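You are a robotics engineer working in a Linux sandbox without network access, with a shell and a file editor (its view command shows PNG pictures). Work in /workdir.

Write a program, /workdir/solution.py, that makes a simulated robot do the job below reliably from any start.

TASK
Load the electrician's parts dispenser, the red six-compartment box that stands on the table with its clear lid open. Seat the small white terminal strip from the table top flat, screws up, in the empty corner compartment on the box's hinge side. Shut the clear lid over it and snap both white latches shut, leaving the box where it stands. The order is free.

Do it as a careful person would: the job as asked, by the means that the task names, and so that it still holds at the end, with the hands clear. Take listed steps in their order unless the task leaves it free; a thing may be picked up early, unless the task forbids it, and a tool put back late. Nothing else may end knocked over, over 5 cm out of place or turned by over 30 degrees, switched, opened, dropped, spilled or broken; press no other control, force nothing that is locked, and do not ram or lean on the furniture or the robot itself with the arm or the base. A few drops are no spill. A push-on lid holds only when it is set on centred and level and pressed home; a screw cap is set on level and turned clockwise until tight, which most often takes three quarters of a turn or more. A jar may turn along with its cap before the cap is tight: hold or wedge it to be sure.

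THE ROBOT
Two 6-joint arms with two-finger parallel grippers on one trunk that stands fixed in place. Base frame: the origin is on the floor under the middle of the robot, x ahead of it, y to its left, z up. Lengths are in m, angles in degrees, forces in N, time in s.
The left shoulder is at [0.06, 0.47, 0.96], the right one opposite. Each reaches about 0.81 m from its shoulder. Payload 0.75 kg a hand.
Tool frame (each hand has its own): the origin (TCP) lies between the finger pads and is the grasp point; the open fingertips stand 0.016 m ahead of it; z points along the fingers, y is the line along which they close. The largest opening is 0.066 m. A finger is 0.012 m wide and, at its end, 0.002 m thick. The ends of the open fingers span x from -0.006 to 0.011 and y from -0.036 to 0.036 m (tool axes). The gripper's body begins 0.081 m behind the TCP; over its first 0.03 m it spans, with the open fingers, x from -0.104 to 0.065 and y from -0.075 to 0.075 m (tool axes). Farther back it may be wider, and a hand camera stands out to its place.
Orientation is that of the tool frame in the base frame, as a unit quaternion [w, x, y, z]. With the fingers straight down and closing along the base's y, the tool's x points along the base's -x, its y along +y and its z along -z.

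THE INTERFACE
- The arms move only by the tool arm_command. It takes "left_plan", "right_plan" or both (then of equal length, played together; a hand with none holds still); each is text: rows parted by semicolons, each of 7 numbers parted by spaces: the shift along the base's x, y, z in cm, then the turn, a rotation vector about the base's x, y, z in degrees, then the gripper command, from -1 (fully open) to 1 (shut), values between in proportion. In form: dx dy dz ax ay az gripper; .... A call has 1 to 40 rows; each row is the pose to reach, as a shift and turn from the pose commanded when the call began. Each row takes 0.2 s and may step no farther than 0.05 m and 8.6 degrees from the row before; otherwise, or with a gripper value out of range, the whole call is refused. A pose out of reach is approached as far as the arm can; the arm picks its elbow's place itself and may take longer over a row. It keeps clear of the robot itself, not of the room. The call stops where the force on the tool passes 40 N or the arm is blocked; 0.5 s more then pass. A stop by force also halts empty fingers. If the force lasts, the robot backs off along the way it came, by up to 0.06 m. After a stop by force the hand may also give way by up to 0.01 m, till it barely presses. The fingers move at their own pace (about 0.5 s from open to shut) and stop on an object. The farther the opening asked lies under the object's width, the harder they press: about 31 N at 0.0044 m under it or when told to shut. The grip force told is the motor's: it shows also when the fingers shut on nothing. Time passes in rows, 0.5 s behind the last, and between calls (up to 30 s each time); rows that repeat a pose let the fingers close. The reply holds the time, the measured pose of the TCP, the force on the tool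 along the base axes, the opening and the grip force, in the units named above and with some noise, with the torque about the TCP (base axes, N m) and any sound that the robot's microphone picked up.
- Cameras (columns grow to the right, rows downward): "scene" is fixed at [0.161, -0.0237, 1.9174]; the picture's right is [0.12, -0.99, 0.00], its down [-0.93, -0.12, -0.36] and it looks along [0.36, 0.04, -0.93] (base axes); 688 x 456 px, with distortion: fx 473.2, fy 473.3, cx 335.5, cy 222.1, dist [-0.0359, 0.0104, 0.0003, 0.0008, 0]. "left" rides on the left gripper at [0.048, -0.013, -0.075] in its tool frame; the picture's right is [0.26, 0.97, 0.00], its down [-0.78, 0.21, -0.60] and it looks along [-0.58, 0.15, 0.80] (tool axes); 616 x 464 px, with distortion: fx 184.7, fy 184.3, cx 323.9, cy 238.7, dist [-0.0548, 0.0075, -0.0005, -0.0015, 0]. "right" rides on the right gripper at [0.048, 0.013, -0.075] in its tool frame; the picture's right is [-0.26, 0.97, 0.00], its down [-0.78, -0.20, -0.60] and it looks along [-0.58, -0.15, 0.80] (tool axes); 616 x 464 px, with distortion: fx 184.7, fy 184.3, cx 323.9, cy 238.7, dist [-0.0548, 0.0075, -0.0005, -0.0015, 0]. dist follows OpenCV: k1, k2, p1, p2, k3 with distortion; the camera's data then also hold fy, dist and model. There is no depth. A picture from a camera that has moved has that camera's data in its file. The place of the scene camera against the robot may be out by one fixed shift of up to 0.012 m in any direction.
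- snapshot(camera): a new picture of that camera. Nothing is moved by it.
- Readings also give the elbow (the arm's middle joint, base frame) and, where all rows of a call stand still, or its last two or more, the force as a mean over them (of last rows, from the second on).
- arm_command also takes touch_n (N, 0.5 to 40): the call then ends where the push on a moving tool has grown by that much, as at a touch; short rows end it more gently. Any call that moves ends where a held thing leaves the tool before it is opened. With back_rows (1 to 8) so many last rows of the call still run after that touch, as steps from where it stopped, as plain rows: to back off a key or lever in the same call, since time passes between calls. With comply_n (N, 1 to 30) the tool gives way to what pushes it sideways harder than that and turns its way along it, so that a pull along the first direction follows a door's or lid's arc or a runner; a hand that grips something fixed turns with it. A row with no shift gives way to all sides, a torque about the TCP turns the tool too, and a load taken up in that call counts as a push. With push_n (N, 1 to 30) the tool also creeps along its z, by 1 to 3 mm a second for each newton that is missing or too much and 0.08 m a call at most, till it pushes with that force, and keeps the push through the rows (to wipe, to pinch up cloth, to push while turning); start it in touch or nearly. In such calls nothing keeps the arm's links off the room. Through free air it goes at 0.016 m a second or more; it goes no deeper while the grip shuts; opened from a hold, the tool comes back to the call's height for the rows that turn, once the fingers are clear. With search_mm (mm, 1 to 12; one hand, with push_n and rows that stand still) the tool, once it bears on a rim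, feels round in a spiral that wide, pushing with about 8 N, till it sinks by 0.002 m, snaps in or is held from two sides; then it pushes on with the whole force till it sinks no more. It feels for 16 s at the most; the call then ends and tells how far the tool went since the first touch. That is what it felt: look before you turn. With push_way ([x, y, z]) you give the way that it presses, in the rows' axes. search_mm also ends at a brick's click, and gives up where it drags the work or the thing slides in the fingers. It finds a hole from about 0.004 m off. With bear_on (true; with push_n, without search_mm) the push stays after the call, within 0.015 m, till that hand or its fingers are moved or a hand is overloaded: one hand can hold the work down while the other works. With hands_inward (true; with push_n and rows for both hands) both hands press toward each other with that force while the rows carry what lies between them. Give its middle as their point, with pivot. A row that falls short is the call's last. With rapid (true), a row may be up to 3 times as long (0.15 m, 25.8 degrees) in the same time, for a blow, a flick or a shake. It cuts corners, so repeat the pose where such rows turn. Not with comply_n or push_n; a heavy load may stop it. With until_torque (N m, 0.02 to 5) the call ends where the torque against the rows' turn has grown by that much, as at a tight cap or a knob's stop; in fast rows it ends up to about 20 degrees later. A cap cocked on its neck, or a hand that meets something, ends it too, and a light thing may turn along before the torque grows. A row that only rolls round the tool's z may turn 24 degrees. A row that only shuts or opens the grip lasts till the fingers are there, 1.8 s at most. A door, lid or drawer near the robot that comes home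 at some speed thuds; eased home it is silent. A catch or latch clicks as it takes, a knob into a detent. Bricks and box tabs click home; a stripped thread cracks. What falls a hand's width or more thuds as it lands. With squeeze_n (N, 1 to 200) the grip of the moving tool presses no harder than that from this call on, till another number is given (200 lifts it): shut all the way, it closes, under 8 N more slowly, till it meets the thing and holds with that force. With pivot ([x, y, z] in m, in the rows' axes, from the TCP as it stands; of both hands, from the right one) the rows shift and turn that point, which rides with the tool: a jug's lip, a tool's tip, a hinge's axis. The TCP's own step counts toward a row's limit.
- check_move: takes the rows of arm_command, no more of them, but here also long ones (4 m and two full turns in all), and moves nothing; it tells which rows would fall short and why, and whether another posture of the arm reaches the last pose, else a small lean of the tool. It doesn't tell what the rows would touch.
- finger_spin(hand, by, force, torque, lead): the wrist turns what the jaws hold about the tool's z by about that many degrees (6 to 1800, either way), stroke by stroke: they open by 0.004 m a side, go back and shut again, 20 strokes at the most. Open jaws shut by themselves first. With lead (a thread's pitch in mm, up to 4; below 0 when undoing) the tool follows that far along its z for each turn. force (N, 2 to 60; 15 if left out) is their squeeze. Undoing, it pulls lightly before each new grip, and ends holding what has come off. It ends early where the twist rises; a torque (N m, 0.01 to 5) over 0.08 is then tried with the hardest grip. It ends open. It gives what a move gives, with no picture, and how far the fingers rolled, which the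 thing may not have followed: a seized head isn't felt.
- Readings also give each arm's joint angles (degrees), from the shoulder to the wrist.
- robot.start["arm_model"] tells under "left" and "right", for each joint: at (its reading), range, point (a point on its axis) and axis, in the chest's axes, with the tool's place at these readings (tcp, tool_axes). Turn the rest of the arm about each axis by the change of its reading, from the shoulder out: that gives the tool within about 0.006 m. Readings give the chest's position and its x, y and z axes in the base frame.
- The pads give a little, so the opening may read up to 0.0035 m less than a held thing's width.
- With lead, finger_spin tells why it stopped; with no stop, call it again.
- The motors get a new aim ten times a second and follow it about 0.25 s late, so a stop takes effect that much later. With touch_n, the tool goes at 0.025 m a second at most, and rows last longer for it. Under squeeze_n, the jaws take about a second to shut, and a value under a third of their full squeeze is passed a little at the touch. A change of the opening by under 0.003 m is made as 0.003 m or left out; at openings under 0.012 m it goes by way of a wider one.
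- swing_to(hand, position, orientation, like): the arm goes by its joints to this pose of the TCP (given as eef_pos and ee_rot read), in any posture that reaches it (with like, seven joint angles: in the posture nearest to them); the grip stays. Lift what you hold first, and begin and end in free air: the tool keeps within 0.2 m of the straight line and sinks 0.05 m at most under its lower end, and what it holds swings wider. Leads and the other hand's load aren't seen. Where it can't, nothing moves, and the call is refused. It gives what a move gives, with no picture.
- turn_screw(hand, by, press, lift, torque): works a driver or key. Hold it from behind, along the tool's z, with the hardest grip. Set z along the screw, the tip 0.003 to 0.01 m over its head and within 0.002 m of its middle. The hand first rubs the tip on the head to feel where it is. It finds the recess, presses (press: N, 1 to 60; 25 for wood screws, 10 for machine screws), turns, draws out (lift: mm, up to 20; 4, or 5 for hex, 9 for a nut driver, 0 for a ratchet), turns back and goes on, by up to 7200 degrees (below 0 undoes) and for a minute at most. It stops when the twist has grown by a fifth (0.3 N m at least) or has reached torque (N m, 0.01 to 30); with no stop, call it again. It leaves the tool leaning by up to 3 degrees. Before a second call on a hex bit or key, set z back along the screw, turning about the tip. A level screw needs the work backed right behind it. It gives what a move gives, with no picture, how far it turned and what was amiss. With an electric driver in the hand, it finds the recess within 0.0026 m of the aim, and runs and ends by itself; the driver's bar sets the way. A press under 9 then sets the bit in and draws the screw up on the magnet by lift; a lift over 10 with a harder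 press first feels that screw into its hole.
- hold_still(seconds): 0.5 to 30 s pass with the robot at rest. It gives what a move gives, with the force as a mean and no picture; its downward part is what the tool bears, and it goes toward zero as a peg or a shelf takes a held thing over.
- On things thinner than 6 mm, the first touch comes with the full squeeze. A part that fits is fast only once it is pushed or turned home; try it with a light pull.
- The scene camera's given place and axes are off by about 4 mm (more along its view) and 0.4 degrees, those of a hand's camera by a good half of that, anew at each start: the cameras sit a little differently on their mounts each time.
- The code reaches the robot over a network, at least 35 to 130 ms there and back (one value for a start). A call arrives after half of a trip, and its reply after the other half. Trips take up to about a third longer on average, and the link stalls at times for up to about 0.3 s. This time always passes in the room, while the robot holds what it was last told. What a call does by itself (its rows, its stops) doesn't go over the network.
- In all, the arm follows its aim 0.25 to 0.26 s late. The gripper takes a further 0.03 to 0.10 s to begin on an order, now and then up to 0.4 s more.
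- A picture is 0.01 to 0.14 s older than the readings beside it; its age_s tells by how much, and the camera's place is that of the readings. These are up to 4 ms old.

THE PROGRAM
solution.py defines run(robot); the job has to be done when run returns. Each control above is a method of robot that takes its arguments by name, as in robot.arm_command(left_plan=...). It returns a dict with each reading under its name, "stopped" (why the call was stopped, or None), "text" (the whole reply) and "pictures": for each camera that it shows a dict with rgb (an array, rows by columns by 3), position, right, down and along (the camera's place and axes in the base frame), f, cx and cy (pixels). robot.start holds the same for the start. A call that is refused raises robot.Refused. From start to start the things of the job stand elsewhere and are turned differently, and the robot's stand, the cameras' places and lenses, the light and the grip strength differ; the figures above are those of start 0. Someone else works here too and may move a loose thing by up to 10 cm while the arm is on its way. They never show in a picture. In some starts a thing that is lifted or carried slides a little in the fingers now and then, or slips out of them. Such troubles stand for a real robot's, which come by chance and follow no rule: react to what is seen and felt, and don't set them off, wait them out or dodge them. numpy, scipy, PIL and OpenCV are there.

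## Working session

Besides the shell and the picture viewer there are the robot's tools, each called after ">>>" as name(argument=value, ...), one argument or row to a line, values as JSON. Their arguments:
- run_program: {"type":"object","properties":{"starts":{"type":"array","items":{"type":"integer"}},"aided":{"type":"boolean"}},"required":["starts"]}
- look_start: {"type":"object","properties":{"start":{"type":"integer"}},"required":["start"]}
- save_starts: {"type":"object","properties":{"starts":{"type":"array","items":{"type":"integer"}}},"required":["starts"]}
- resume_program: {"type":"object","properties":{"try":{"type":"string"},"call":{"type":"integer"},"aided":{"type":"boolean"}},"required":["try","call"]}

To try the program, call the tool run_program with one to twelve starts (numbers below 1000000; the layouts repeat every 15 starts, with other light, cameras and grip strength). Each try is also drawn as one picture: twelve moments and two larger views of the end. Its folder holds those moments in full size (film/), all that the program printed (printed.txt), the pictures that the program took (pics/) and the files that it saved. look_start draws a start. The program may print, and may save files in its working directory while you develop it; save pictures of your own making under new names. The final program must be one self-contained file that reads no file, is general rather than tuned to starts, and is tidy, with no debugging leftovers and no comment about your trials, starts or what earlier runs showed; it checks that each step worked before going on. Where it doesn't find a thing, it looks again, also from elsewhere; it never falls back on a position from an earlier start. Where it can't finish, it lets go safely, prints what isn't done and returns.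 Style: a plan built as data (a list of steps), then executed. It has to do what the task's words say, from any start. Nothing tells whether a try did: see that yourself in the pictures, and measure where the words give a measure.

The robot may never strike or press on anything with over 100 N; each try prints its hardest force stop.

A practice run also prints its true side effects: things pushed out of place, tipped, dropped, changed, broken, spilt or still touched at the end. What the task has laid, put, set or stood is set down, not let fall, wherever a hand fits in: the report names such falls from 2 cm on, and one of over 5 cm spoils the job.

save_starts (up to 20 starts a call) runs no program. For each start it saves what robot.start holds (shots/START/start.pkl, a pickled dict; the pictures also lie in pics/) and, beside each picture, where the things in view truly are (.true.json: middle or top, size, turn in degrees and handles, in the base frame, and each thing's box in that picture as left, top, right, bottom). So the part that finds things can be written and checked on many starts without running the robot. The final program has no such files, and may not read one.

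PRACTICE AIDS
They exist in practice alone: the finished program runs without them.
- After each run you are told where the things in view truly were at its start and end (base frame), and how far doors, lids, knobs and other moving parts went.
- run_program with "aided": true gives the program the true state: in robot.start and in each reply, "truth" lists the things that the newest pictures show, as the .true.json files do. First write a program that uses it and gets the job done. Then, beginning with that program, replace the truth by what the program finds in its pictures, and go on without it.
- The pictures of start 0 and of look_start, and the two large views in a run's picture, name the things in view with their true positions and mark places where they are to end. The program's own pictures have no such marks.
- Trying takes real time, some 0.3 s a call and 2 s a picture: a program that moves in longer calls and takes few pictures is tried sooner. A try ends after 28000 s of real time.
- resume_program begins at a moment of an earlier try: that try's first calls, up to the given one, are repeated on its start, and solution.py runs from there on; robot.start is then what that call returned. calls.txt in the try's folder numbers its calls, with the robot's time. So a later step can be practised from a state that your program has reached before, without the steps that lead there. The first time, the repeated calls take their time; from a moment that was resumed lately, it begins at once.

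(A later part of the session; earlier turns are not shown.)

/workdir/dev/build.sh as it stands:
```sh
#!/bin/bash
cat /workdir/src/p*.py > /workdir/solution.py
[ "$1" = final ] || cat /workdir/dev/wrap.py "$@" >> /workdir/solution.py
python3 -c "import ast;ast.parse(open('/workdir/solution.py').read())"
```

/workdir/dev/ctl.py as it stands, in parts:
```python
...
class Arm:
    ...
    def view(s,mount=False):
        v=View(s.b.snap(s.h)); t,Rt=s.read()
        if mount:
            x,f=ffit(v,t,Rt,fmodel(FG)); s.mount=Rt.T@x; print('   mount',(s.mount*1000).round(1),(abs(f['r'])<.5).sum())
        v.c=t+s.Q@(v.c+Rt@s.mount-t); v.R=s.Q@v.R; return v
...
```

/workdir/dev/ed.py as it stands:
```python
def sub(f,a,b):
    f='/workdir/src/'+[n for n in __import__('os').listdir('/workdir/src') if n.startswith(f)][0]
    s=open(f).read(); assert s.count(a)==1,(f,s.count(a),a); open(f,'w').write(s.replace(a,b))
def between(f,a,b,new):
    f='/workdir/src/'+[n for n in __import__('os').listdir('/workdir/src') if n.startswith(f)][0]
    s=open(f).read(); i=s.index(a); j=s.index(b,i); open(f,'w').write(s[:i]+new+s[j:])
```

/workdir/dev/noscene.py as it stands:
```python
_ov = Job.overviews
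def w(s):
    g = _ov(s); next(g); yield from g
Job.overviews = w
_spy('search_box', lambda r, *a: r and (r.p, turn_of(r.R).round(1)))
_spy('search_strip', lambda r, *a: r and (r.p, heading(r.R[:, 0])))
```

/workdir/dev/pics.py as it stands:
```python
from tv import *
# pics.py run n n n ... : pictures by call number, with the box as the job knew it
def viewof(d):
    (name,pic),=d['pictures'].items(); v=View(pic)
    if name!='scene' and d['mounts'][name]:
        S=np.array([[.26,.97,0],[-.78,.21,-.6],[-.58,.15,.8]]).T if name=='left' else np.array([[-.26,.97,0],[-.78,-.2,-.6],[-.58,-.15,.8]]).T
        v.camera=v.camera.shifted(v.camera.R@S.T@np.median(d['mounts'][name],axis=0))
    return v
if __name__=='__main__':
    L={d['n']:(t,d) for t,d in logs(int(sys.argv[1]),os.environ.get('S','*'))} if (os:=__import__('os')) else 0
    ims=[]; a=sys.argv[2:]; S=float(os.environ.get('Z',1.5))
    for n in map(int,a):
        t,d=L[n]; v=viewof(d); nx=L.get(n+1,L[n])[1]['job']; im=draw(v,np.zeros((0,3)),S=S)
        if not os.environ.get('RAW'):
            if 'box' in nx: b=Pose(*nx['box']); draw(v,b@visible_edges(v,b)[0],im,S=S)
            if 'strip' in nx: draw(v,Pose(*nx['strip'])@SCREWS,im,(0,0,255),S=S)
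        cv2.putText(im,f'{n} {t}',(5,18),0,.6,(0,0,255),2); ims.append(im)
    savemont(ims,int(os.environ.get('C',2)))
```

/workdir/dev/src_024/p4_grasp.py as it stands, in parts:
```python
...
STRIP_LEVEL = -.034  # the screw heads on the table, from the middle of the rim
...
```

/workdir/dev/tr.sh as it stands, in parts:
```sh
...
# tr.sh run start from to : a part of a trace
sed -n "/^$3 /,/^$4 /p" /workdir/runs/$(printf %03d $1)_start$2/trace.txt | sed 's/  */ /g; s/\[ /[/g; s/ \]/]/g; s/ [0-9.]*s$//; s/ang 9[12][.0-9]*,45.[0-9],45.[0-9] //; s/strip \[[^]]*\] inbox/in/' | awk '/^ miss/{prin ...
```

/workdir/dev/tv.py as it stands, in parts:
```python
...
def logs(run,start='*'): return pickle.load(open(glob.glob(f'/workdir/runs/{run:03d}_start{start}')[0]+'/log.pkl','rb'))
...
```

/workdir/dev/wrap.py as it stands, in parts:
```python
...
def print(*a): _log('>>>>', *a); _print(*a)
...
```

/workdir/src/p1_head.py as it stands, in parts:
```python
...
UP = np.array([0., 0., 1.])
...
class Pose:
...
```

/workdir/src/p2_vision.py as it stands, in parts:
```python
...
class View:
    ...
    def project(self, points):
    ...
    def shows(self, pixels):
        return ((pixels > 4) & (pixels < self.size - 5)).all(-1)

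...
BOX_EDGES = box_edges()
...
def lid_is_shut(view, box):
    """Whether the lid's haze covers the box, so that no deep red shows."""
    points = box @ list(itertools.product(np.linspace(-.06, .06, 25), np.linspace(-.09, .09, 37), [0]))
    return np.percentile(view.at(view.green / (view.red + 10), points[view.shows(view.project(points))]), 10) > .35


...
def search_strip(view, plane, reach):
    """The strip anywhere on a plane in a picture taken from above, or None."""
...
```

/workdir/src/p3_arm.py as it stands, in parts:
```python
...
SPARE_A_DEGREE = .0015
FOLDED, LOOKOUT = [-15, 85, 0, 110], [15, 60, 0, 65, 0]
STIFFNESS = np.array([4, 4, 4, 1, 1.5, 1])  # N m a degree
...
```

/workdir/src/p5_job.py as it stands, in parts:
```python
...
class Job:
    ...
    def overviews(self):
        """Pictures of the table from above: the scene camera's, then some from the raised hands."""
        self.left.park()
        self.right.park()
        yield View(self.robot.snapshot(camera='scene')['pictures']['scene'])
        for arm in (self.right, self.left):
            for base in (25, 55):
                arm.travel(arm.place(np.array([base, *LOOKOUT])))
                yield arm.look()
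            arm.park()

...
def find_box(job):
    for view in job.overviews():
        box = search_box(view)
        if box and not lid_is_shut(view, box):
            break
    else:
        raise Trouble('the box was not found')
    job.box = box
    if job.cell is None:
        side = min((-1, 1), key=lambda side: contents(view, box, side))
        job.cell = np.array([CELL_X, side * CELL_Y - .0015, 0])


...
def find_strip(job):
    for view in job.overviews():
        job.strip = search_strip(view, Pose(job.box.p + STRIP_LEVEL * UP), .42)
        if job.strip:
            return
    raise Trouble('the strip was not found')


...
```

>>> run_program(
  starts=[108,109,110],
  aided=true,
)

```text
start 108: the program ran to its end; ended at 399 s after 261 calls; force stops 0; side effects: none; picture: runs/025_start108/film.png
truly, at the start (base frame, m): terminal strip middle [0.555, -0.071, 0.887], turned 39.0 degrees; empty corner of the wiring compartment box top [0.566, 0.009, 0.888], turned -90.0 degrees; wiring compartment box lid middle [0.62, 0.074, 0.995], turned to 91.9 degrees (shut 0.0, open 92.0); wiring compartment box left latch middle [0.448, 0.135, 0.928], turned to 45.5 degrees (shut 0.0, open 80.0); wiring compartment box right latch middle [0.449, 0.011, 0.928], turned to 45.3 degrees (shut 0.0, open 80.0); voltage pen switch middle [0.448, 0.272, 0.903], slid to 0.0 (shut 0.0, open 0.01); voltage pen middle [0.46, 0.231, 0.889], turned -74.0 degrees; cartridge fuse middle [0.498, 0.076, 0.899], turned -87.0 degrees; wiring compartment box middle [0.533, 0.074, 0.908], turned -90.0 degrees; wire connector middle [0.503, 0.005, 0.9], turned -97.0 degrees; cartridge fuse middle [0.567, 0.136, 0.892], turned -88.0 degrees; wire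 connector middle [0.567, 0.07, 0.893], turned -86.0 degrees
truly, at the end (base frame, m): terminal strip middle [0.567, -0.005, 0.893], turned -32.0 degrees; empty corner of the wiring compartment box top [0.568, 0.003, 0.886], turned -89.0 degrees; wiring compartment box lid middle [0.531, 0.064, 0.931], turned to -0.0 degrees (shut 0.0, open 92.0); wiring compartment box left latch middle [0.455, 0.125, 0.931], turned to 0.0 degrees (shut 0.0, open 80.0); wiring compartment box right latch middle [0.458, 0.001, 0.924], turned to 0.0 degrees (shut 0.0, open 80.0); voltage pen switch middle [0.447, 0.275, 0.908], slid to 0.0 (shut 0.0, open 0.01); voltage pen middle [0.458, 0.234, 0.892], turned -76.0 degrees; cartridge fuse middle [0.499, 0.067, 0.894], turned -85.0 degrees; wiring compartment box middle [0.532, 0.066, 0.906], turned -89.0 degrees; cartridge fuse middle [0.567, 0.129, 0.898], turned -86.0 degrees; wire connector middle [0.503, -0.006, 0.891], turned -94.0 degrees; wire connector middle [0.568, 0.061, 0.895], turned -85.0 degrees
truly, parts that move: wiring compartment box lid turns from 0 (shut) to 92 (open) degrees: 91.9 at the start, -0 to 92 on the way, -0 at the end; wiring compartment box left latch turns from 0 (shut) to 80 (open) degrees: 45.5 at the start, -0 to 45.7 on the way, 0 at the end; wiring compartment box right latch turns from 0 (shut) to 80 (open) degrees: 45.3 at the start, -0 to 45.4 on the way, 0 at the end; voltage pen switch slides from 0 (shut) to 10 (open) mm: 0 at the start, 0 to 0 on the way, 0 at the end; cross-line laser switch slides from 0 (shut) to 24 (open) mm: 0 at the start, 0 to 0 on the way, 0 at the end; pipe bender lever turns from 0 (shut) to 100 (open) degrees: 0 at the start, 0 to 0 on the way, 0 at the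 end; socket parts drawer slides from 0 (shut) to 372 (open) mm: 0 at the start, 0 to 0 on the way, 0 at the end; last length of the pipe in the bender turns from 0 (shut) to 30 (open) degrees: 0 at the start, 0 to 0 on the way, 0 at the end
Could not lay the strip ready: the strip has moved.
Could not lay the strip ready: the strip has moved.
Done: the strip is seated, the lid is shut and both latches have clicked.

start 109: the program ran to its end; ended at 524 s after 313 calls; force stops 0; side effects: none; picture: runs/025_start109/film.png
truly, at the start (base frame, m): terminal strip middle [0.538, -0.114, 0.887], turned 38.0 degrees; empty corner of the wiring compartment box top [0.566, 0.059, 0.888], turned -90.0 degrees; wiring compartment box lid middle [0.62, 0.124, 0.995], turned to 91.9 degrees (shut 0.0, open 92.0); wiring compartment box left latch middle [0.448, 0.185, 0.928], turned to 45.5 degrees (shut 0.0, open 80.0); wiring compartment box right latch middle [0.449, 0.061, 0.928], turned to 45.3 degrees (shut 0.0, open 80.0); voltage pen switch middle [0.448, 0.322, 0.903], slid to 0.0 (shut 0.0, open 0.01); voltage pen middle [0.46, 0.281, 0.889], turned -74.0 degrees; cartridge fuse middle [0.498, 0.126, 0.899], turned -87.0 degrees; wiring compartment box middle [0.533, 0.124, 0.908], turned -90.0 degrees; wire connector middle [0.503, 0.055, 0.9], turned -97.0 degrees; cartridge fuse middle [0.567, 0.186, 0.892], turned -88.0 degrees; wire connector middle [0.567, 0.12, 0.893], turned -86.0 degrees
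truly, at the end (base frame, m): terminal strip middle [0.478, -0.11, 0.887], turned 141.0 degrees; empty corner of the wiring compartment box top [0.566, 0.059, 0.888], turned -90.0 degrees; wiring compartment box lid middle [0.62, 0.124, 0.995], turned to 91.9 degrees (shut 0.0, open 92.0); wiring compartment box left latch middle [0.448, 0.185, 0.928], turned to 45.5 degrees (shut 0.0, open 80.0); wiring compartment box right latch middle [0.449, 0.061, 0.928], turned to 45.3 degrees (shut 0.0, open 80.0); voltage pen switch middle [0.448, 0.322, 0.903], slid to 0.0 (shut 0.0, open 0.01); voltage pen middle [0.46, 0.281, 0.889], turned -74.0 degrees; cartridge fuse middle [0.498, 0.126, 0.899], turned -87.0 degrees; wiring compartment box middle [0.533, 0.124, 0.908], turned -90.0 degrees; wire connector middle [0.503, 0.055, 0.9], turned -97.0 degrees; cartridge fuse middle [0.567, 0.186, 0.892], turned -88.0 degrees; wire connector middle [0.567, 0.12, 0.893], turned -86.0 degrees
truly, parts that move: wiring compartment box lid turns from 0 (shut) to 92 (open) degrees: 91.9 at the start, 91.9 to 91.9 on the way, 91.9 at the end; wiring compartment box left latch turns from 0 (shut) to 80 (open) degrees: 45.5 at the start, 45.5 to 45.5 on the way, 45.5 at the end; wiring compartment box right latch turns from 0 (shut) to 80 (open) degrees: 45.3 at the start, 45.3 to 45.3 on the way, 45.3 at the end; voltage pen switch slides from 0 (shut) to 10 (open) mm: 0 at the start, 0 to 0 on the way, 0 at the end; pipe bender lever turns from 0 (shut) to 100 (open) degrees: 0 at the start, 0 to 0 on the way, 0 at the end; cross-line laser switch slides from 0 (shut) to 24 (open) mm: 0 at the start, 0 to 0 on the way, 0 at the end; socket parts drawer slides from 0 (shut) to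 372 (open) mm: 0 at the start, 0 to 0 on the way, 0 at the end; last length of the pipe in the bender turns from 0 (shut) to 30 (open) degrees: 0 at the start, 0 to 0 on the way, 0 at the end
Could not pick up the strip: the strip has moved.
Could not find the strip: the strip was not found.
Could not find the strip: the strip was not found.
Could not find the strip: the strip was not found.
Could not find the strip: the strip was not found.
Could not find the strip: the strip was not found.
Not done: find the strip, lay the strip ready, pick up the strip, carry the strip, seat the strip, look over the box, shut the lid, snap the right latch, snap the left latch, take the hands away.

start 110: the program ran to its end; ended at 147 s after 96 calls; force stops 0; side effects: none; picture: runs/025_start110/film.png
truly, at the start (base frame, m): terminal strip middle [0.487, -0.133, 0.887], turned -154.0 degrees; empty corner of the wiring compartment box top [0.566, 0.059, 0.888], turned -90.0 degrees; wiring compartment box lid middle [0.62, 0.124, 0.995], turned to 91.9 degrees (shut 0.0, open 92.0); wiring compartment box left latch middle [0.448, 0.185, 0.928], turned to 45.5 degrees (shut 0.0, open 80.0); wiring compartment box right latch middle [0.449, 0.061, 0.928], turned to 45.3 degrees (shut 0.0, open 80.0); cartridge fuse middle [0.498, 0.126, 0.899], turned -87.0 degrees; voltage pen switch middle [0.448, 0.322, 0.903], slid to 0.0 (shut 0.0, open 0.01); wire connector middle [0.503, 0.055, 0.9], turned -97.0 degrees; voltage pen middle [0.46, 0.281, 0.889], turned -74.0 degrees; wiring compartment box middle [0.533, 0.124, 0.908], turned -90.0 degrees; wire connector middle [0.567, 0.12, 0.893], turned -86.0 degrees; cartridge fuse middle [0.567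, 0.186, 0.892], turned -88.0 degrees
truly, at the end (base frame, m): terminal strip middle [0.487, -0.133, 0.887], turned -154.0 degrees; empty corner of the wiring compartment box top [0.566, 0.059, 0.888], turned -90.0 degrees; wiring compartment box lid middle [0.62, 0.124, 0.995], turned to 91.9 degrees (shut 0.0, open 92.0); wiring compartment box left latch middle [0.448, 0.185, 0.928], turned to 45.5 degrees (shut 0.0, open 80.0); wiring compartment box right latch middle [0.449, 0.061, 0.928], turned to 45.3 degrees (shut 0.0, open 80.0); cartridge fuse middle [0.498, 0.126, 0.899], turned -87.0 degrees; voltage pen switch middle [0.448, 0.322, 0.903], slid to 0.0 (shut 0.0, open 0.01); voltage pen middle [0.46, 0.281, 0.889], turned -74.0 degrees; wire connector middle [0.503, 0.055, 0.9], turned -97.0 degrees; wiring compartment box middle [0.533, 0.124, 0.908], turned -90.0 degrees; wire connector middle [0.567, 0.12, 0.893], turned -86.0 degrees; cartridge fuse middle [0.567, 0.186, 0.892], turned -88.0 degrees
truly, parts that move: wiring compartment box lid turns from 0 (shut) to 92 (open) degrees: 91.9 at the start, 91.9 to 91.9 on the way, 91.9 at the end; wiring compartment box left latch turns from 0 (shut) to 80 (open) degrees: 45.5 at the start, 45.5 to 45.5 on the way, 45.5 at the end; wiring compartment box right latch turns from 0 (shut) to 80 (open) degrees: 45.3 at the start, 45.3 to 45.3 on the way, 45.3 at the end; voltage pen switch slides from 0 (shut) to 10 (open) mm: 0 at the start, 0 to 0 on the way, 0 at the end; pipe bender lever turns from 0 (shut) to 100 (open) degrees: 0 at the start, 0 to 0 on the way, 0 at the end; last length of the pipe in the bender turns from 0 (shut) to 30 (open) degrees: 0 at the start, 0 to 0 on the way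, 0 at the end; socket parts drawer slides from 0 (shut) to 372 (open) mm: 0 at the start, 0 to 0 on the way, 0 at the end
Could not look into the empty corner: the empty corner is out of reach.
Could not look into the empty corner: the empty corner is out of reach.
Could not look into the empty corner: the empty corner is out of reach.
Could not look into the empty corner: the empty corner is out of reach.
Could not look into the empty corner: the empty corner is out of reach.
Not done: look into the empty corner, find the strip, lay the strip ready, pick up the strip, carry the strip, seat the strip, look over the box, shut the lid, snap the right latch, snap the left latch, take the hands away.
```

```bash
cd /workdir; sed 's/  */ /g' runs/025_start110/trace.txt | grep -v -E "swing|miss" | head -24 | cut -c1-200; echo; sed 's/  */ /g' runs/025_start109/trace.txt | grep -E "search_|>>>>|contents" | head -24 | cut -c1-200; echo;  sed 's/  */ /g' runs/025_start108/trace.txt | grep -E "search_|>>>>|contents" | head -24 | cut -c1-200; cd dev; python3 - <<'E'
from pics import *
for s in (109,110):
    print(s,[(d['n'],list(d['pictures'])[0][0],t[-20:]) for t,d in logs(25,s) if d.get('pictures') and 'overviews' in t][:24])
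E
```

```text
 measure_mount [1.21.5-2.6] 0.2s
 measure_mount [-3.1-0.22.1] 0.2s
 search_box (([0.5643,0.1361,0.9418]),([3.9,-1.1,178.1])) 0.3s
 contents 4.9 0.0s
 contents 17.4 0.0s
 track_box (([-25.5,-13.2,-13.,-3.,6.4,6.1]),([334,43]),([-13.6,-3.8,-175.3])) 0.5s
15 survey_corner>follow l 16.6 [0.4735 0.2088 0.9932] w 0.03 0.1 Fz 6.7 
 track_box (([0.7,4.1,-2.1,0.,-0.1,0.1]),([306,76]),([-13.4,-3.7,-175.2])) 1.0s
 track_strip None 1.6s
 track_strip None 1.6s
 seatings [] 0.0s
17 survey_corner>follow l 22.1 [0.4534 0.2255 1.0259] w 0.03 0.1 Fz -0.1 
>>>> Could not look into the empty corner: the empty corner is out of reach.
18 clear_hands>park>withdraw>follow l 24.5 [0.4193 0.2531 1.0824] w 0.03 0.1 Fz -8.9 
 search_box (([0.5642,0.1356,0.942]),([3.9,-1.1,178.])) 0.5s
 track_box (([-25.1,-12.6,-13.1,-2.9,6.4,6.3]),([320,48]),([-13.6,-3.8,-175.3])) 0.5s
34 survey_corner>follow l 46.3 [0.4738 0.209 0.9888] w 0.03 0.1 Fz 6.8 
 track_box (([0.5,4.2,-1.8,0.,-0.2,0.1]),([313,70]),([-13.3,-3.8,-175.2])) 0.6s
 track_strip None 1.3s
 track_strip None 1.2s
 seatings [] 0.0s
36 survey_corner>follow l 50.8 [0.4542 0.2238 1.0208] w 0.03 0.1 Fz 0.4 
>>>> Could not look into the empty corner: the empty corner is out of reach.
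37 clear_hands>park>withdraw>follow l 53.2 [0.4193 0.25 1.078 ] w 0.03 0.1 Fz -8.6 

 search_box None 0.6s
 search_box (([0.5424,0.1418,0.9524]),([0.7,2.4,0.7])) 0.9s
 contents -3.0 0.0s
 contents 0.9 0.0s
 search_strip None 3.2s
 search_strip None 3.8s
 search_strip None 5.1s
 search_strip (([0.533,-0.0993,0.8921]),45.0) 4.4s
>>>> Could not pick up the strip: the strip has moved.
 search_box None 0.7s
 search_box (([0.5426,0.1421,0.952]),([0.8,2.4,0.8])) 0.9s
 search_strip None 3.5s
 search_strip None 3.5s
 search_strip None 3.9s
 search_strip None 3.1s
>>>> Could not find the strip: the strip was not found.
 search_box None 0.6s
 search_box (([0.5428,0.1422,0.9517]),([0.9,2.3,0.8])) 1.0s
 search_strip None 5.1s
 search_strip None 4.3s
 search_strip None 3.3s
 search_strip None 3.9s
>>>> Could not find the strip: the strip was not found.
 search_box None 0.6s

 search_box None 0.6s
 search_box (([0.5337,0.0624,0.9156]),([-2.5,7.6,0.3])) 1.0s
 contents 4.1 0.0s
 contents 16.0 0.0s
 search_strip None 3.3s
 search_strip (([0.5437,-0.0833,0.8945]),40.0) 5.0s
>>>> Could not lay the strip ready: the strip has moved.
 search_box None 0.8s
 search_box (([0.5336,0.0626,0.9158]),([-2.5,7.6,0.3])) 0.8s
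 search_strip None 3.5s
 search_strip (([0.5446,-0.0827,0.8945]),40.0) 3.2s
>>>> Could not lay the strip ready: the strip has moved.
 search_box None 0.5s
 search_box (([0.5334,0.0624,0.9162]),([-2.6,7.7,0.3])) 0.9s
 search_strip None 4.2s
 search_strip (([0.5437,-0.0834,0.8944]),40.0) 3.1s
>>>> Done: the strip is seated, the lid is shut and both latches have clicked.
109 [(3, 's', 'find_box>overviews'), (7, 'r', 'd_box>overviews>look'), (11, 'r', 'd_box>overviews>look'), (25, 's', 'find_strip>overviews'), (28, 'r', 'strip>overviews>look'), (32, 'r', 'strip>overviews>look'), (39, 'l', 'strip>overviews>look'), (43, 'l', 'strip>overviews>look'), (94, 's', 'find_box>overviews'), (98, 'r', 'd_box>overviews>look'), (102, 'r', 'd_box>overviews>look'), (116, 's', 'find_strip>overviews'), (119, 'r', 'strip>overviews>look'), (123, 'r', 'strip>overviews>look'), (130, 'l', 'strip>overviews>look'), (134, 'l', 'strip>overviews>look'), (138, 's', 'find_box>overviews'), (142, 'r', 'd_box>overviews>look'), (146, 'r', 'd_box>overviews>look'), (160, 's', 'find_strip>overviews'), (163, 'r', 'strip>overviews>look'), (167, 'r', 'strip>overviews>look'), (174, 'l', 'strip>overviews>look'), (178, 'l', 'strip>overviews>look')]
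110 [(3, 's', 'find_box>overviews'), (7, 'r', 'd_box>overviews>look'), (22, 's', 'find_box>overviews'), (26, 'r', 'd_box>overviews>look'), (41, 's', 'find_box>overviews'), (44, 'r', 'd_box>overviews>look'), (59, 's', 'find_box>overviews'), (63, 'r', 'd_box>overviews>look'), (78, 's', 'find_box>overviews'), (82, 'r', 'd_box>overviews>look')]
```

```bash
cd /workdir/dev; RAW=1 python3 pm.py 25:110:7 25:109:119 25:109:123 25:109:130 25:109:134 25:110:16; cat pm.py
```

```text
from pics import *
import os
# pm.py run:start:n ... : pictures from several tries
ims=[]; S=float(os.environ.get('Z',1)); cache={}
for a in sys.argv[1:]:
    r,s,n=map(int,a.split(':'))
    if (r,s) not in cache: cache[r,s]={d['n']:(t,d) for t,d in logs(r,s)}
    L=cache[r,s]; t,d=L[n]; v=viewof(d); nx=L.get(n+1,L[n])[1]['job']; im=draw(v,np.zeros((0,3)),S=S)
    if not os.environ.get('RAW'):
        if 'box' in nx: b=Pose(*nx['box']); draw(v,b@visible_edges(v,b)[0],im,S=S,r=3)
    if os.environ.get('CROP'):
        x0,y0,x1,y1=(int(int(k)*S) for k in os.environ['CROP'].split(',')); im=im[y0:y1,x0:x1].copy()
    cv2.putText(im,a,(5,18),0,.6,(0,0,255),2); ims.append(im)
savemont(ims,int(os.environ.get('C',2)))
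```

View /tmp/m.png

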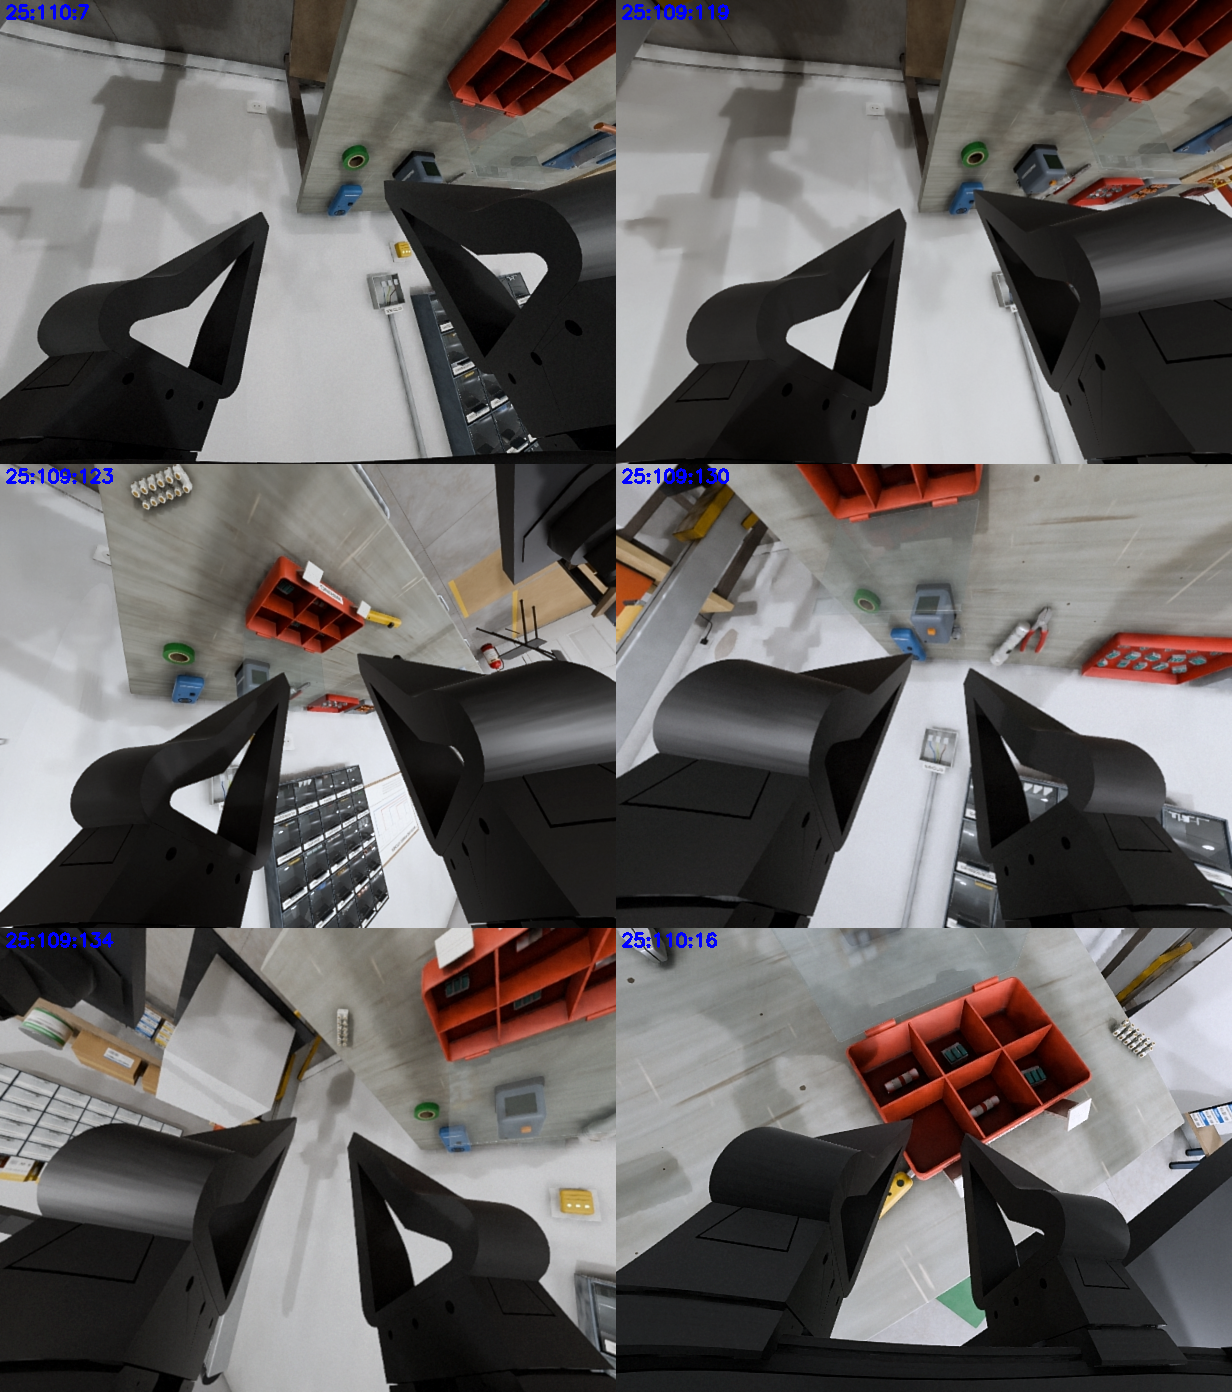

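```bash
cd /workdir/dev; cat > /tmp/e.py <<'E'
from ed import *
sub('p3','FOLDED, LOOKOUT = [-15, 85, 0, 110], [15, 60, 0, 65, 0]','FOLDED, LOOKOUT = [-15, 85, 0, 110], [10, 55, 0, 90, 170]')
sub('p5','for base in (25, 55):','for base in (35, 55):')
sub('p5','''        if box and not lid_is_shut(view, box):
''','''        if box and view.shows(view.project(box @ BOX_EDGES[0])).all() and not lid_is_shut(view, box):
''')
sub('p5','''        job.strip = search_strip(view, Pose(job.box.p + STRIP_LEVEL * UP), .42)
        if job.strip:
            return
''','''        for height in (0, -.02, .02):
            job.strip = search_strip(view, Pose(job.box.p + (STRIP_LEVEL + height) * UP), .42)
            if job.strip:
                return
''')
E
PYTHONPATH=. python3 /tmp/e.py; ./build.sh noscene.py
```

```text
(no output)
```

>>> run_program(
  starts=[109,110,112],
  aided=true,
)

```text
start 109: the program ran to its end; ended at 345 s after 236 calls; force stops 0; side effects: none; picture: runs/026_start109/film.png
truly, at the start (base frame, m): terminal strip middle [0.538, -0.114, 0.887], turned 38.0 degrees; empty corner of the wiring compartment box top [0.566, 0.059, 0.888], turned -90.0 degrees; wiring compartment box lid middle [0.62, 0.124, 0.995], turned to 91.9 degrees (shut 0.0, open 92.0); wiring compartment box left latch middle [0.448, 0.185, 0.928], turned to 45.5 degrees (shut 0.0, open 80.0); wiring compartment box right latch middle [0.449, 0.061, 0.928], turned to 45.3 degrees (shut 0.0, open 80.0); voltage pen switch middle [0.448, 0.322, 0.903], slid to 0.0 (shut 0.0, open 0.01); voltage pen middle [0.46, 0.281, 0.889], turned -74.0 degrees; cartridge fuse middle [0.498, 0.126, 0.899], turned -87.0 degrees; wiring compartment box middle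 [0.533, 0.124, 0.908], turned -90.0 degrees; wire connector middle [0.503, 0.055, 0.9], turned -97.0 degrees; cartridge fuse middle [0.567, 0.186, 0.892], turned -88.0 degrees; wire connector middle [0.567, 0.12, 0.893], turned -86.0 degrees
truly, at the end (base frame, m): terminal strip middle [0.582, 0.038, 0.892], turned -31.0 degrees; empty corner of the wiring compartment box top [0.58, 0.045, 0.885], turned -89.0 degrees; wiring compartment box lid middle [0.543, 0.107, 0.929], turned to -0.0 degrees (shut 0.0, open 92.0); wiring compartment box left latch middle [0.467, 0.167, 0.928], turned to 0.0 degrees (shut 0.0, open 80.0); wiring compartment box right latch middle [0.471, 0.044, 0.924], turned to 0.0 degrees (shut 0.0, open 80.0); voltage pen switch middle [0.442, 0.32, 0.92], slid to 0.0 (shut 0.0, open 0.01); voltage pen middle [0.455, 0.282, 0.898], turned -71.0 degrees; cartridge fuse middle [0.51, 0.109, 0.892], turned -86.0 degrees; wiring compartment box middle [0.544, 0.108, 0.904], turned -89.0 degrees; cartridge fuse middle [0.576, 0.174, 0.894], turned -84.0 degrees; wire connector middle [0.519, 0.037, 0.891], turned -93.0 degrees; wire connector middle [0.578, 0.106, 0.893], turned -84.0 degrees
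truly, parts that move: wiring compartment box lid turns from 0 (shut) to 92 (open) degrees: 91.9 at the start, -0 to 92 on the way, -0 at the end; wiring compartment box left latch turns from 0 (shut) to 80 (open) degrees: 45.5 at the start, -0 to 45.8 on the way, 0 at the end; wiring compartment box right latch turns from 0 (shut) to 80 (open) degrees: 45.3 at the start, -0 to 45.4 on the way, 0 at the end; voltage pen switch slides from 0 (shut) to 10 (open) mm: 0 at the start, 0 to 0 on the way, 0 at the end; pipe bender lever turns from 0 (shut) to 100 (open) degrees: 0 at the start, 0 to 0 on the way, 0 at the end; cross-line laser switch slides from 0 (shut) to 24 (open) mm: 0 at the start, 0 to 0 on the way, 0 at the end; socket parts drawer slides from 0 (shut) to 372 (open) mm: 0 at the start, 0 to 0 on the way, 0 at the end; cable detector switch slides from 0 (shut) to 12 (open) mm: 0 at the start, 0 to 0 on the way, 0 at the end
Could not lay the strip ready: the strip has moved.
Done: the strip is seated, the lid is shut and both latches have clicked.

start 110: the program ran to its end; ended at 244 s after 185 calls; force stops 0; side effects: none; picture: runs/026_start110/film.png
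truly, at the start (base frame, m): terminal strip middle [0.487, -0.133, 0.887], turned -154.0 degrees; empty corner of the wiring compartment box top [0.566, 0.059, 0.888], turned -90.0 degrees; wiring compartment box lid middle [0.62, 0.124, 0.995], turned to 91.9 degrees (shut 0.0, open 92.0); wiring compartment box left latch middle [0.448, 0.185, 0.928], turned to 45.5 degrees (shut 0.0, open 80.0); wiring compartment box right latch middle [0.449, 0.061, 0.928], turned to 45.3 degrees (shut 0.0, open 80.0); cartridge fuse middle [0.498, 0.126, 0.899], turned -87.0 degrees; voltage pen switch middle [0.448, 0.322, 0.903], slid to 0.0 (shut 0.0, open 0.01); wire connector middle [0.503, 0.055, 0.9], turned -97.0 degrees; voltage pen middle [0.46, 0.281, 0.889], turned -74.0 degrees; wiring compartment box middle [0.533, 0.124, 0.908], turned -90.0 degrees; wire connector middle [0.567, 0.12, 0.893], turned -86.0 degrees; cartridge fuse middle [0.567, 0.186, 0.892], turned -88.0 degrees
truly, at the end (base frame, m): terminal strip middle [0.573, 0.046, 0.893], turned 148.0 degrees; empty corner of the wiring compartment box top [0.572, 0.054, 0.886], turned -88.0 degrees; wiring compartment box lid middle [0.535, 0.116, 0.93], turned to -0.0 degrees (shut 0.0, open 92.0); wiring compartment box left latch middle [0.459, 0.176, 0.929], turned to 0.0 degrees (shut 0.0, open 80.0); wiring compartment box right latch middle [0.463, 0.052, 0.924], turned to 0.0 degrees (shut 0.0, open 80.0); voltage pen switch middle [0.446, 0.325, 0.918], slid to 0.0 (shut 0.0, open 0.01); voltage pen middle [0.457, 0.286, 0.897], turned -74.0 degrees; cartridge fuse middle [0.502, 0.119, 0.893], turned -85.0 degrees; wire connector middle [0.508, 0.045, 0.891], turned -93.0 degrees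; wiring compartment box middle [0.536, 0.117, 0.905], turned -88.0 degrees; cartridge fuse middle [0.568, 0.183, 0.896], turned -85.0 degrees; wire connector middle [0.569, 0.113, 0.894], turned -84.0 degrees
truly, parts that move: wiring compartment box lid turns from 0 (shut) to 92 (open) degrees: 91.9 at the start, -0 to 91.9 on the way, -0 at the end; wiring compartment box left latch turns from 0 (shut) to 80 (open) degrees: 45.5 at the start, -0 to 45.7 on the way, 0 at the end; wiring compartment box right latch turns from 0 (shut) to 80 (open) degrees: 45.3 at the start, -0 to 45.4 on the way, 0 at the end; voltage pen switch slides from 0 (shut) to 10 (open) mm: 0 at the start, 0 to 0 on the way, 0 at the end; pipe bender lever turns from 0 (shut) to 100 (open) degrees: 0 at the start, 0 to 0 on the way, 0 at the end; cross-line laser switch slides from 0 (shut) to 24 (open) mm: 0 at the start, 0 to 0 on the way, 0 at the end; socket parts drawer slides from 0 (shut) to 372 (open) mm: 0 at the start, 0 to 0 on the way, 0 at the end; last length of the pipe in the bender turns from 0 (shut) to 30 (open) degrees: 0 at the start, 0 to 0 on the way, 0 at the end
Done: the strip is seated, the lid is shut and both latches have clicked.

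start 112: the program ran to its end; ended at 368 s after 267 calls; force stops 0; side effects: none; picture: runs/026_start112/film.png
truly, at the start (base frame, m): terminal strip middle [0.442, 0.083, 0.887], turned 139.0 degrees; empty corner of the wiring compartment box top [0.616, 0.109, 0.888], turned -90.0 degrees; wiring compartment box lid middle [0.67, 0.174, 0.995], turned to 91.9 degrees (shut 0.0, open 92.0); wiring compartment box left latch middle [0.498, 0.235, 0.928], turned to 45.5 degrees (shut 0.0, open 80.0); wiring compartment box right latch middle [0.499, 0.111, 0.928], turned to 45.3 degrees (shut 0.0, open 80.0); voltage pen switch middle [0.498, 0.372, 0.903], slid to 0.0 (shut 0.0, open 0.01); cartridge fuse middle [0.548, 0.176, 0.899], turned -87.0 degrees; voltage pen middle [0.51, 0.331, 0.889], turned -74.0 degrees; wire connector middle [0.553, 0.105, 0.9], turned -97.0 degrees; wiring compartment box middle [0.583, 0.174, 0.908], turned -90.0 degrees
truly, at the end (base frame, m): terminal strip middle [0.623, 0.093, 0.893], turned 143.0 degrees; empty corner of the wiring compartment box top [0.624, 0.099, 0.885], turned -87.0 degrees; wiring compartment box lid middle [0.586, 0.161, 0.929], turned to -0.0 degrees (shut 0.0, open 92.0); wiring compartment box left latch middle [0.51, 0.22, 0.928], turned to 0.0 degrees (shut 0.0, open 80.0); wiring compartment box right latch middle [0.515, 0.096, 0.924], turned to 0.0 degrees (shut 0.0, open 80.0); voltage pen switch middle [0.498, 0.372, 0.92], slid to 0.0 (shut 0.0, open 0.01); voltage pen middle [0.508, 0.333, 0.898], turned -75.0 degrees; cartridge fuse middle [0.552, 0.163, 0.892], turned -85.0 degrees; wire connector middle [0.558, 0.091, 0.891], turned -95.0 degrees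; wiring compartment box middle [0.588, 0.162, 0.905], turned -87.0 degrees
truly, parts that move: wiring compartment box lid turns from 0 (shut) to 92 (open) degrees: 91.9 at the start, -0 to 92 on the way, -0 at the end; wiring compartment box left latch turns from 0 (shut) to 80 (open) degrees: 45.5 at the start, -0 to 45.7 on the way, 0 at the end; wiring compartment box right latch turns from 0 (shut) to 80 (open) degrees: 45.3 at the start, -0 to 45.4 on the way, 0 at the end; voltage pen switch slides from 0 (shut) to 10 (open) mm: 0 at the start, 0 to 0 on the way, 0 at the end; cabinet lift pawl turns from 0 (shut) to 40 (open) degrees: 0 at the start, 0 to 0 on the way, 0 at the end; cross-line laser switch slides from 0 (shut) to 24 (open) mm: 0 at the start, 0 to 0 on the way, 0 at the end; socket parts drawer slides from 0 (shut) to 372 (open) mm: 0 at the start, 0 to 0 on the way, 0 at the end; pipe bender lever turns from 0 (shut) to 100 (open) degrees: 0 at the start, 0 to 0 on the way, 0 at the end
Could not lay the strip ready: the strip is not where it was.
Could not lay the strip ready: the strip is not where it was.
Done: the strip is seated, the lid is shut and both latches have clicked.
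```

```bash
cd /workdir; f(){ grep -B$3 -E "$2" runs/$1/trace.txt | sed 's/  */ /g; s/ang 9[12][.0-9]*,45.[0-9],45.[0-9] //; s/stopped in.*measured one/STOP/; s/| box [^]]*\] [^]]*\]//; s/np.int64//' | grep -v -E "track_box|swing" | cut -c1-200; echo; }; f 025_start108 "Could not" 11; f 026_start109 "Could not" 11; f 026_start112 "Could not" 9; grep -h "search_strip (" runs/026_start112/trace.txt
```

```text
 track_strip (([12.9,7.5,-8.8,-0.6,0.2,-1.9]),(12),'inbox',([26.4,-150.5,-38.1])) 2.4s
 staging_move ('right',180,-35,([0.4098,-0.0791,0.8857]),140) 0.4s
39 shift_strip>hover>go>follow r 64.7 [ 0.5073 -0.1139 0.9748] w 0.0661 0.0 Fz 1.3 
 miss [ 1.2 0.9 0.5 -0. 0. -0.1] q [39. 22. 83. -1. 41. 1.]
 track_strip (([-9.1,-8.3,2.8,-2.,0.4,-0.2]),(10),'inbox',([17.8,-159.5,-34.5])) 2.7s
41 lay_strip_ready>shift_strip>take>follow r 69.9 [ 0.5189 -0.1056 0.936 ] w 0.04 0.1 Fz -0.6 
 miss [-0.8 -1.5 -0.9 0.2 0. 0.1] q [39. 28. 81. -3. 39. 2.]
 track_strip (([10.4,7.5,-0.3,1.5,0.7,0.6]),(12),'inbox',([27.6,-151.1,-35.5])) 0.4s
>>>> Could not lay the strip ready: the strip has moved.
--
 miss [ 1.5 -0.5 1.7 -0.1 -0. -0.2] q [38. 22. 83. -0. 40. 0.]
 track_strip (([0.1,-0.9,1.1,-1.3,-0.,-0.7]),(11),'inbox',([28.3,-132.2,-46.9])) 1.9s
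82 lay_strip_ready>shift_strip>take>follow r 139.5 [ 0.528 -0.0969 0.9349] w 0.04 0.1 Fz -0.1 
 miss [-0.6 0.5 0.7 0.1 -0.2 -0. ] q [39. 30. 78. -3. 38. 3.]
 track_strip (([-7.4,-6.5,2.8,-0.,1.4,0.3]),(10),'inbox',([20.7,-139.1,-45.6])) 0.2s
84 lay_strip_ready>shift_strip>take>follow r 141.4 [ 0.5313 -0.0961 0.9155] w 0.04 0.1 Fz -1.5 
 miss [-1.9 -0.4 -1.3 0.1 0.4 -0.2] q [39. 32. 77. -1. 38. 1.]
 track_strip (([8.1,7.1,-0.1,-0.4,-0.5,0.3]),(12),'inbox',([28.5,-131.9,-44.])) 0.2s
>>>> Could not lay the strip ready: the strip has moved.

 miss [ 1.7 0.7 -0.8 0. 0.2 0.1] q [38. 25. 80. -4. 46. 0.]
 track_strip (([-3.9,-0.2,-0.6,1.,1.,0.6]),(10),'inbox',([-6.5,-244.3,-43.7])) 0.2s
47 lay_strip_ready>shift_strip>take>follow r 81.0 [ 0.5164 -0.1201 0.9323] w 0.04 0.1 Fz -0.9 
 miss [ 0.4 -0.9 2.1 0. -0.3 0.2] q [38. 28. 80. -1. 43. -2.]
 track_strip (([-1.2,-0.8,-0.6,-0.5,-0.3,-0.1]),(10),'inbox',([-7.6,-245.1,-44.3])) 0.2s
49 lay_strip_ready>shift_strip>take>follow r 83.0 [ 0.5247 -0.1125 0.9076] w 0.04 0.0 Fz 0.3 
 miss [ 0.1 0.3 -0.2 -0.2 -0.2 -0.3] q [38. 31. 79. -3. 41. 0.]
 track_strip (([6.,6.6,0.2,0.1,0.2,0.2]),(12),'inbox',([-1.4,-238.7,-43.9])) 0.2s
>>>> Could not lay the strip ready: the strip has moved.

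 search_strip (([0.4586,0.0775,0.8889]),145.0) 2.9s
 staging_move ('right',90,-30,([0.4666,0.0128,0.8889]),114) 0.4s
41 shift_strip>hover>go>follow r 57.5 [0.427 0.0328 0.9835] w 0.066 0.0 Fz -4.3 
 miss [ 0.5 1.1 1.7 0.1 -0.1 0. ] q [54. 35. 57. 1. 57. -2.]
 track_strip None 1.6s
>>>> Could not lay the strip ready: the strip is not where it was.
--
 search_strip (([0.4598,0.0789,0.8889]),140.0) 3.3s
 staging_move ('right',90,-35,([0.4662,0.0126,0.8889]),114) 0.4s
79 shift_strip>hover>go>follow r 118.0 [0.4182 0.0289 0.9766] w 0.066 0.0 Fz -3.0 
 miss [-0.1 -0.5 -0.3 -0. -0.1 0.1] q [55. 30. 69. -4. 46. 7.]
 track_strip None 1.7s
>>>> Could not lay the strip ready: the strip is not where it was.

      search_strip (([0.4586,0.0775,0.8889]),145.0) 2.9s
      search_strip (([0.4598,0.0789,0.8889]),140.0) 3.3s
      search_strip (([0.4591,0.0798,0.8886]),140.0) 3.7s
```

```bash
cd /workdir/dev; RAW=1 CROP=180,60,440,280 Z=1.6 C=3 python3 pm.py 25:108:40 25:108:83 26:109:46 26:109:48 26:112:42 26:112:80
```

```text
(no output)
```

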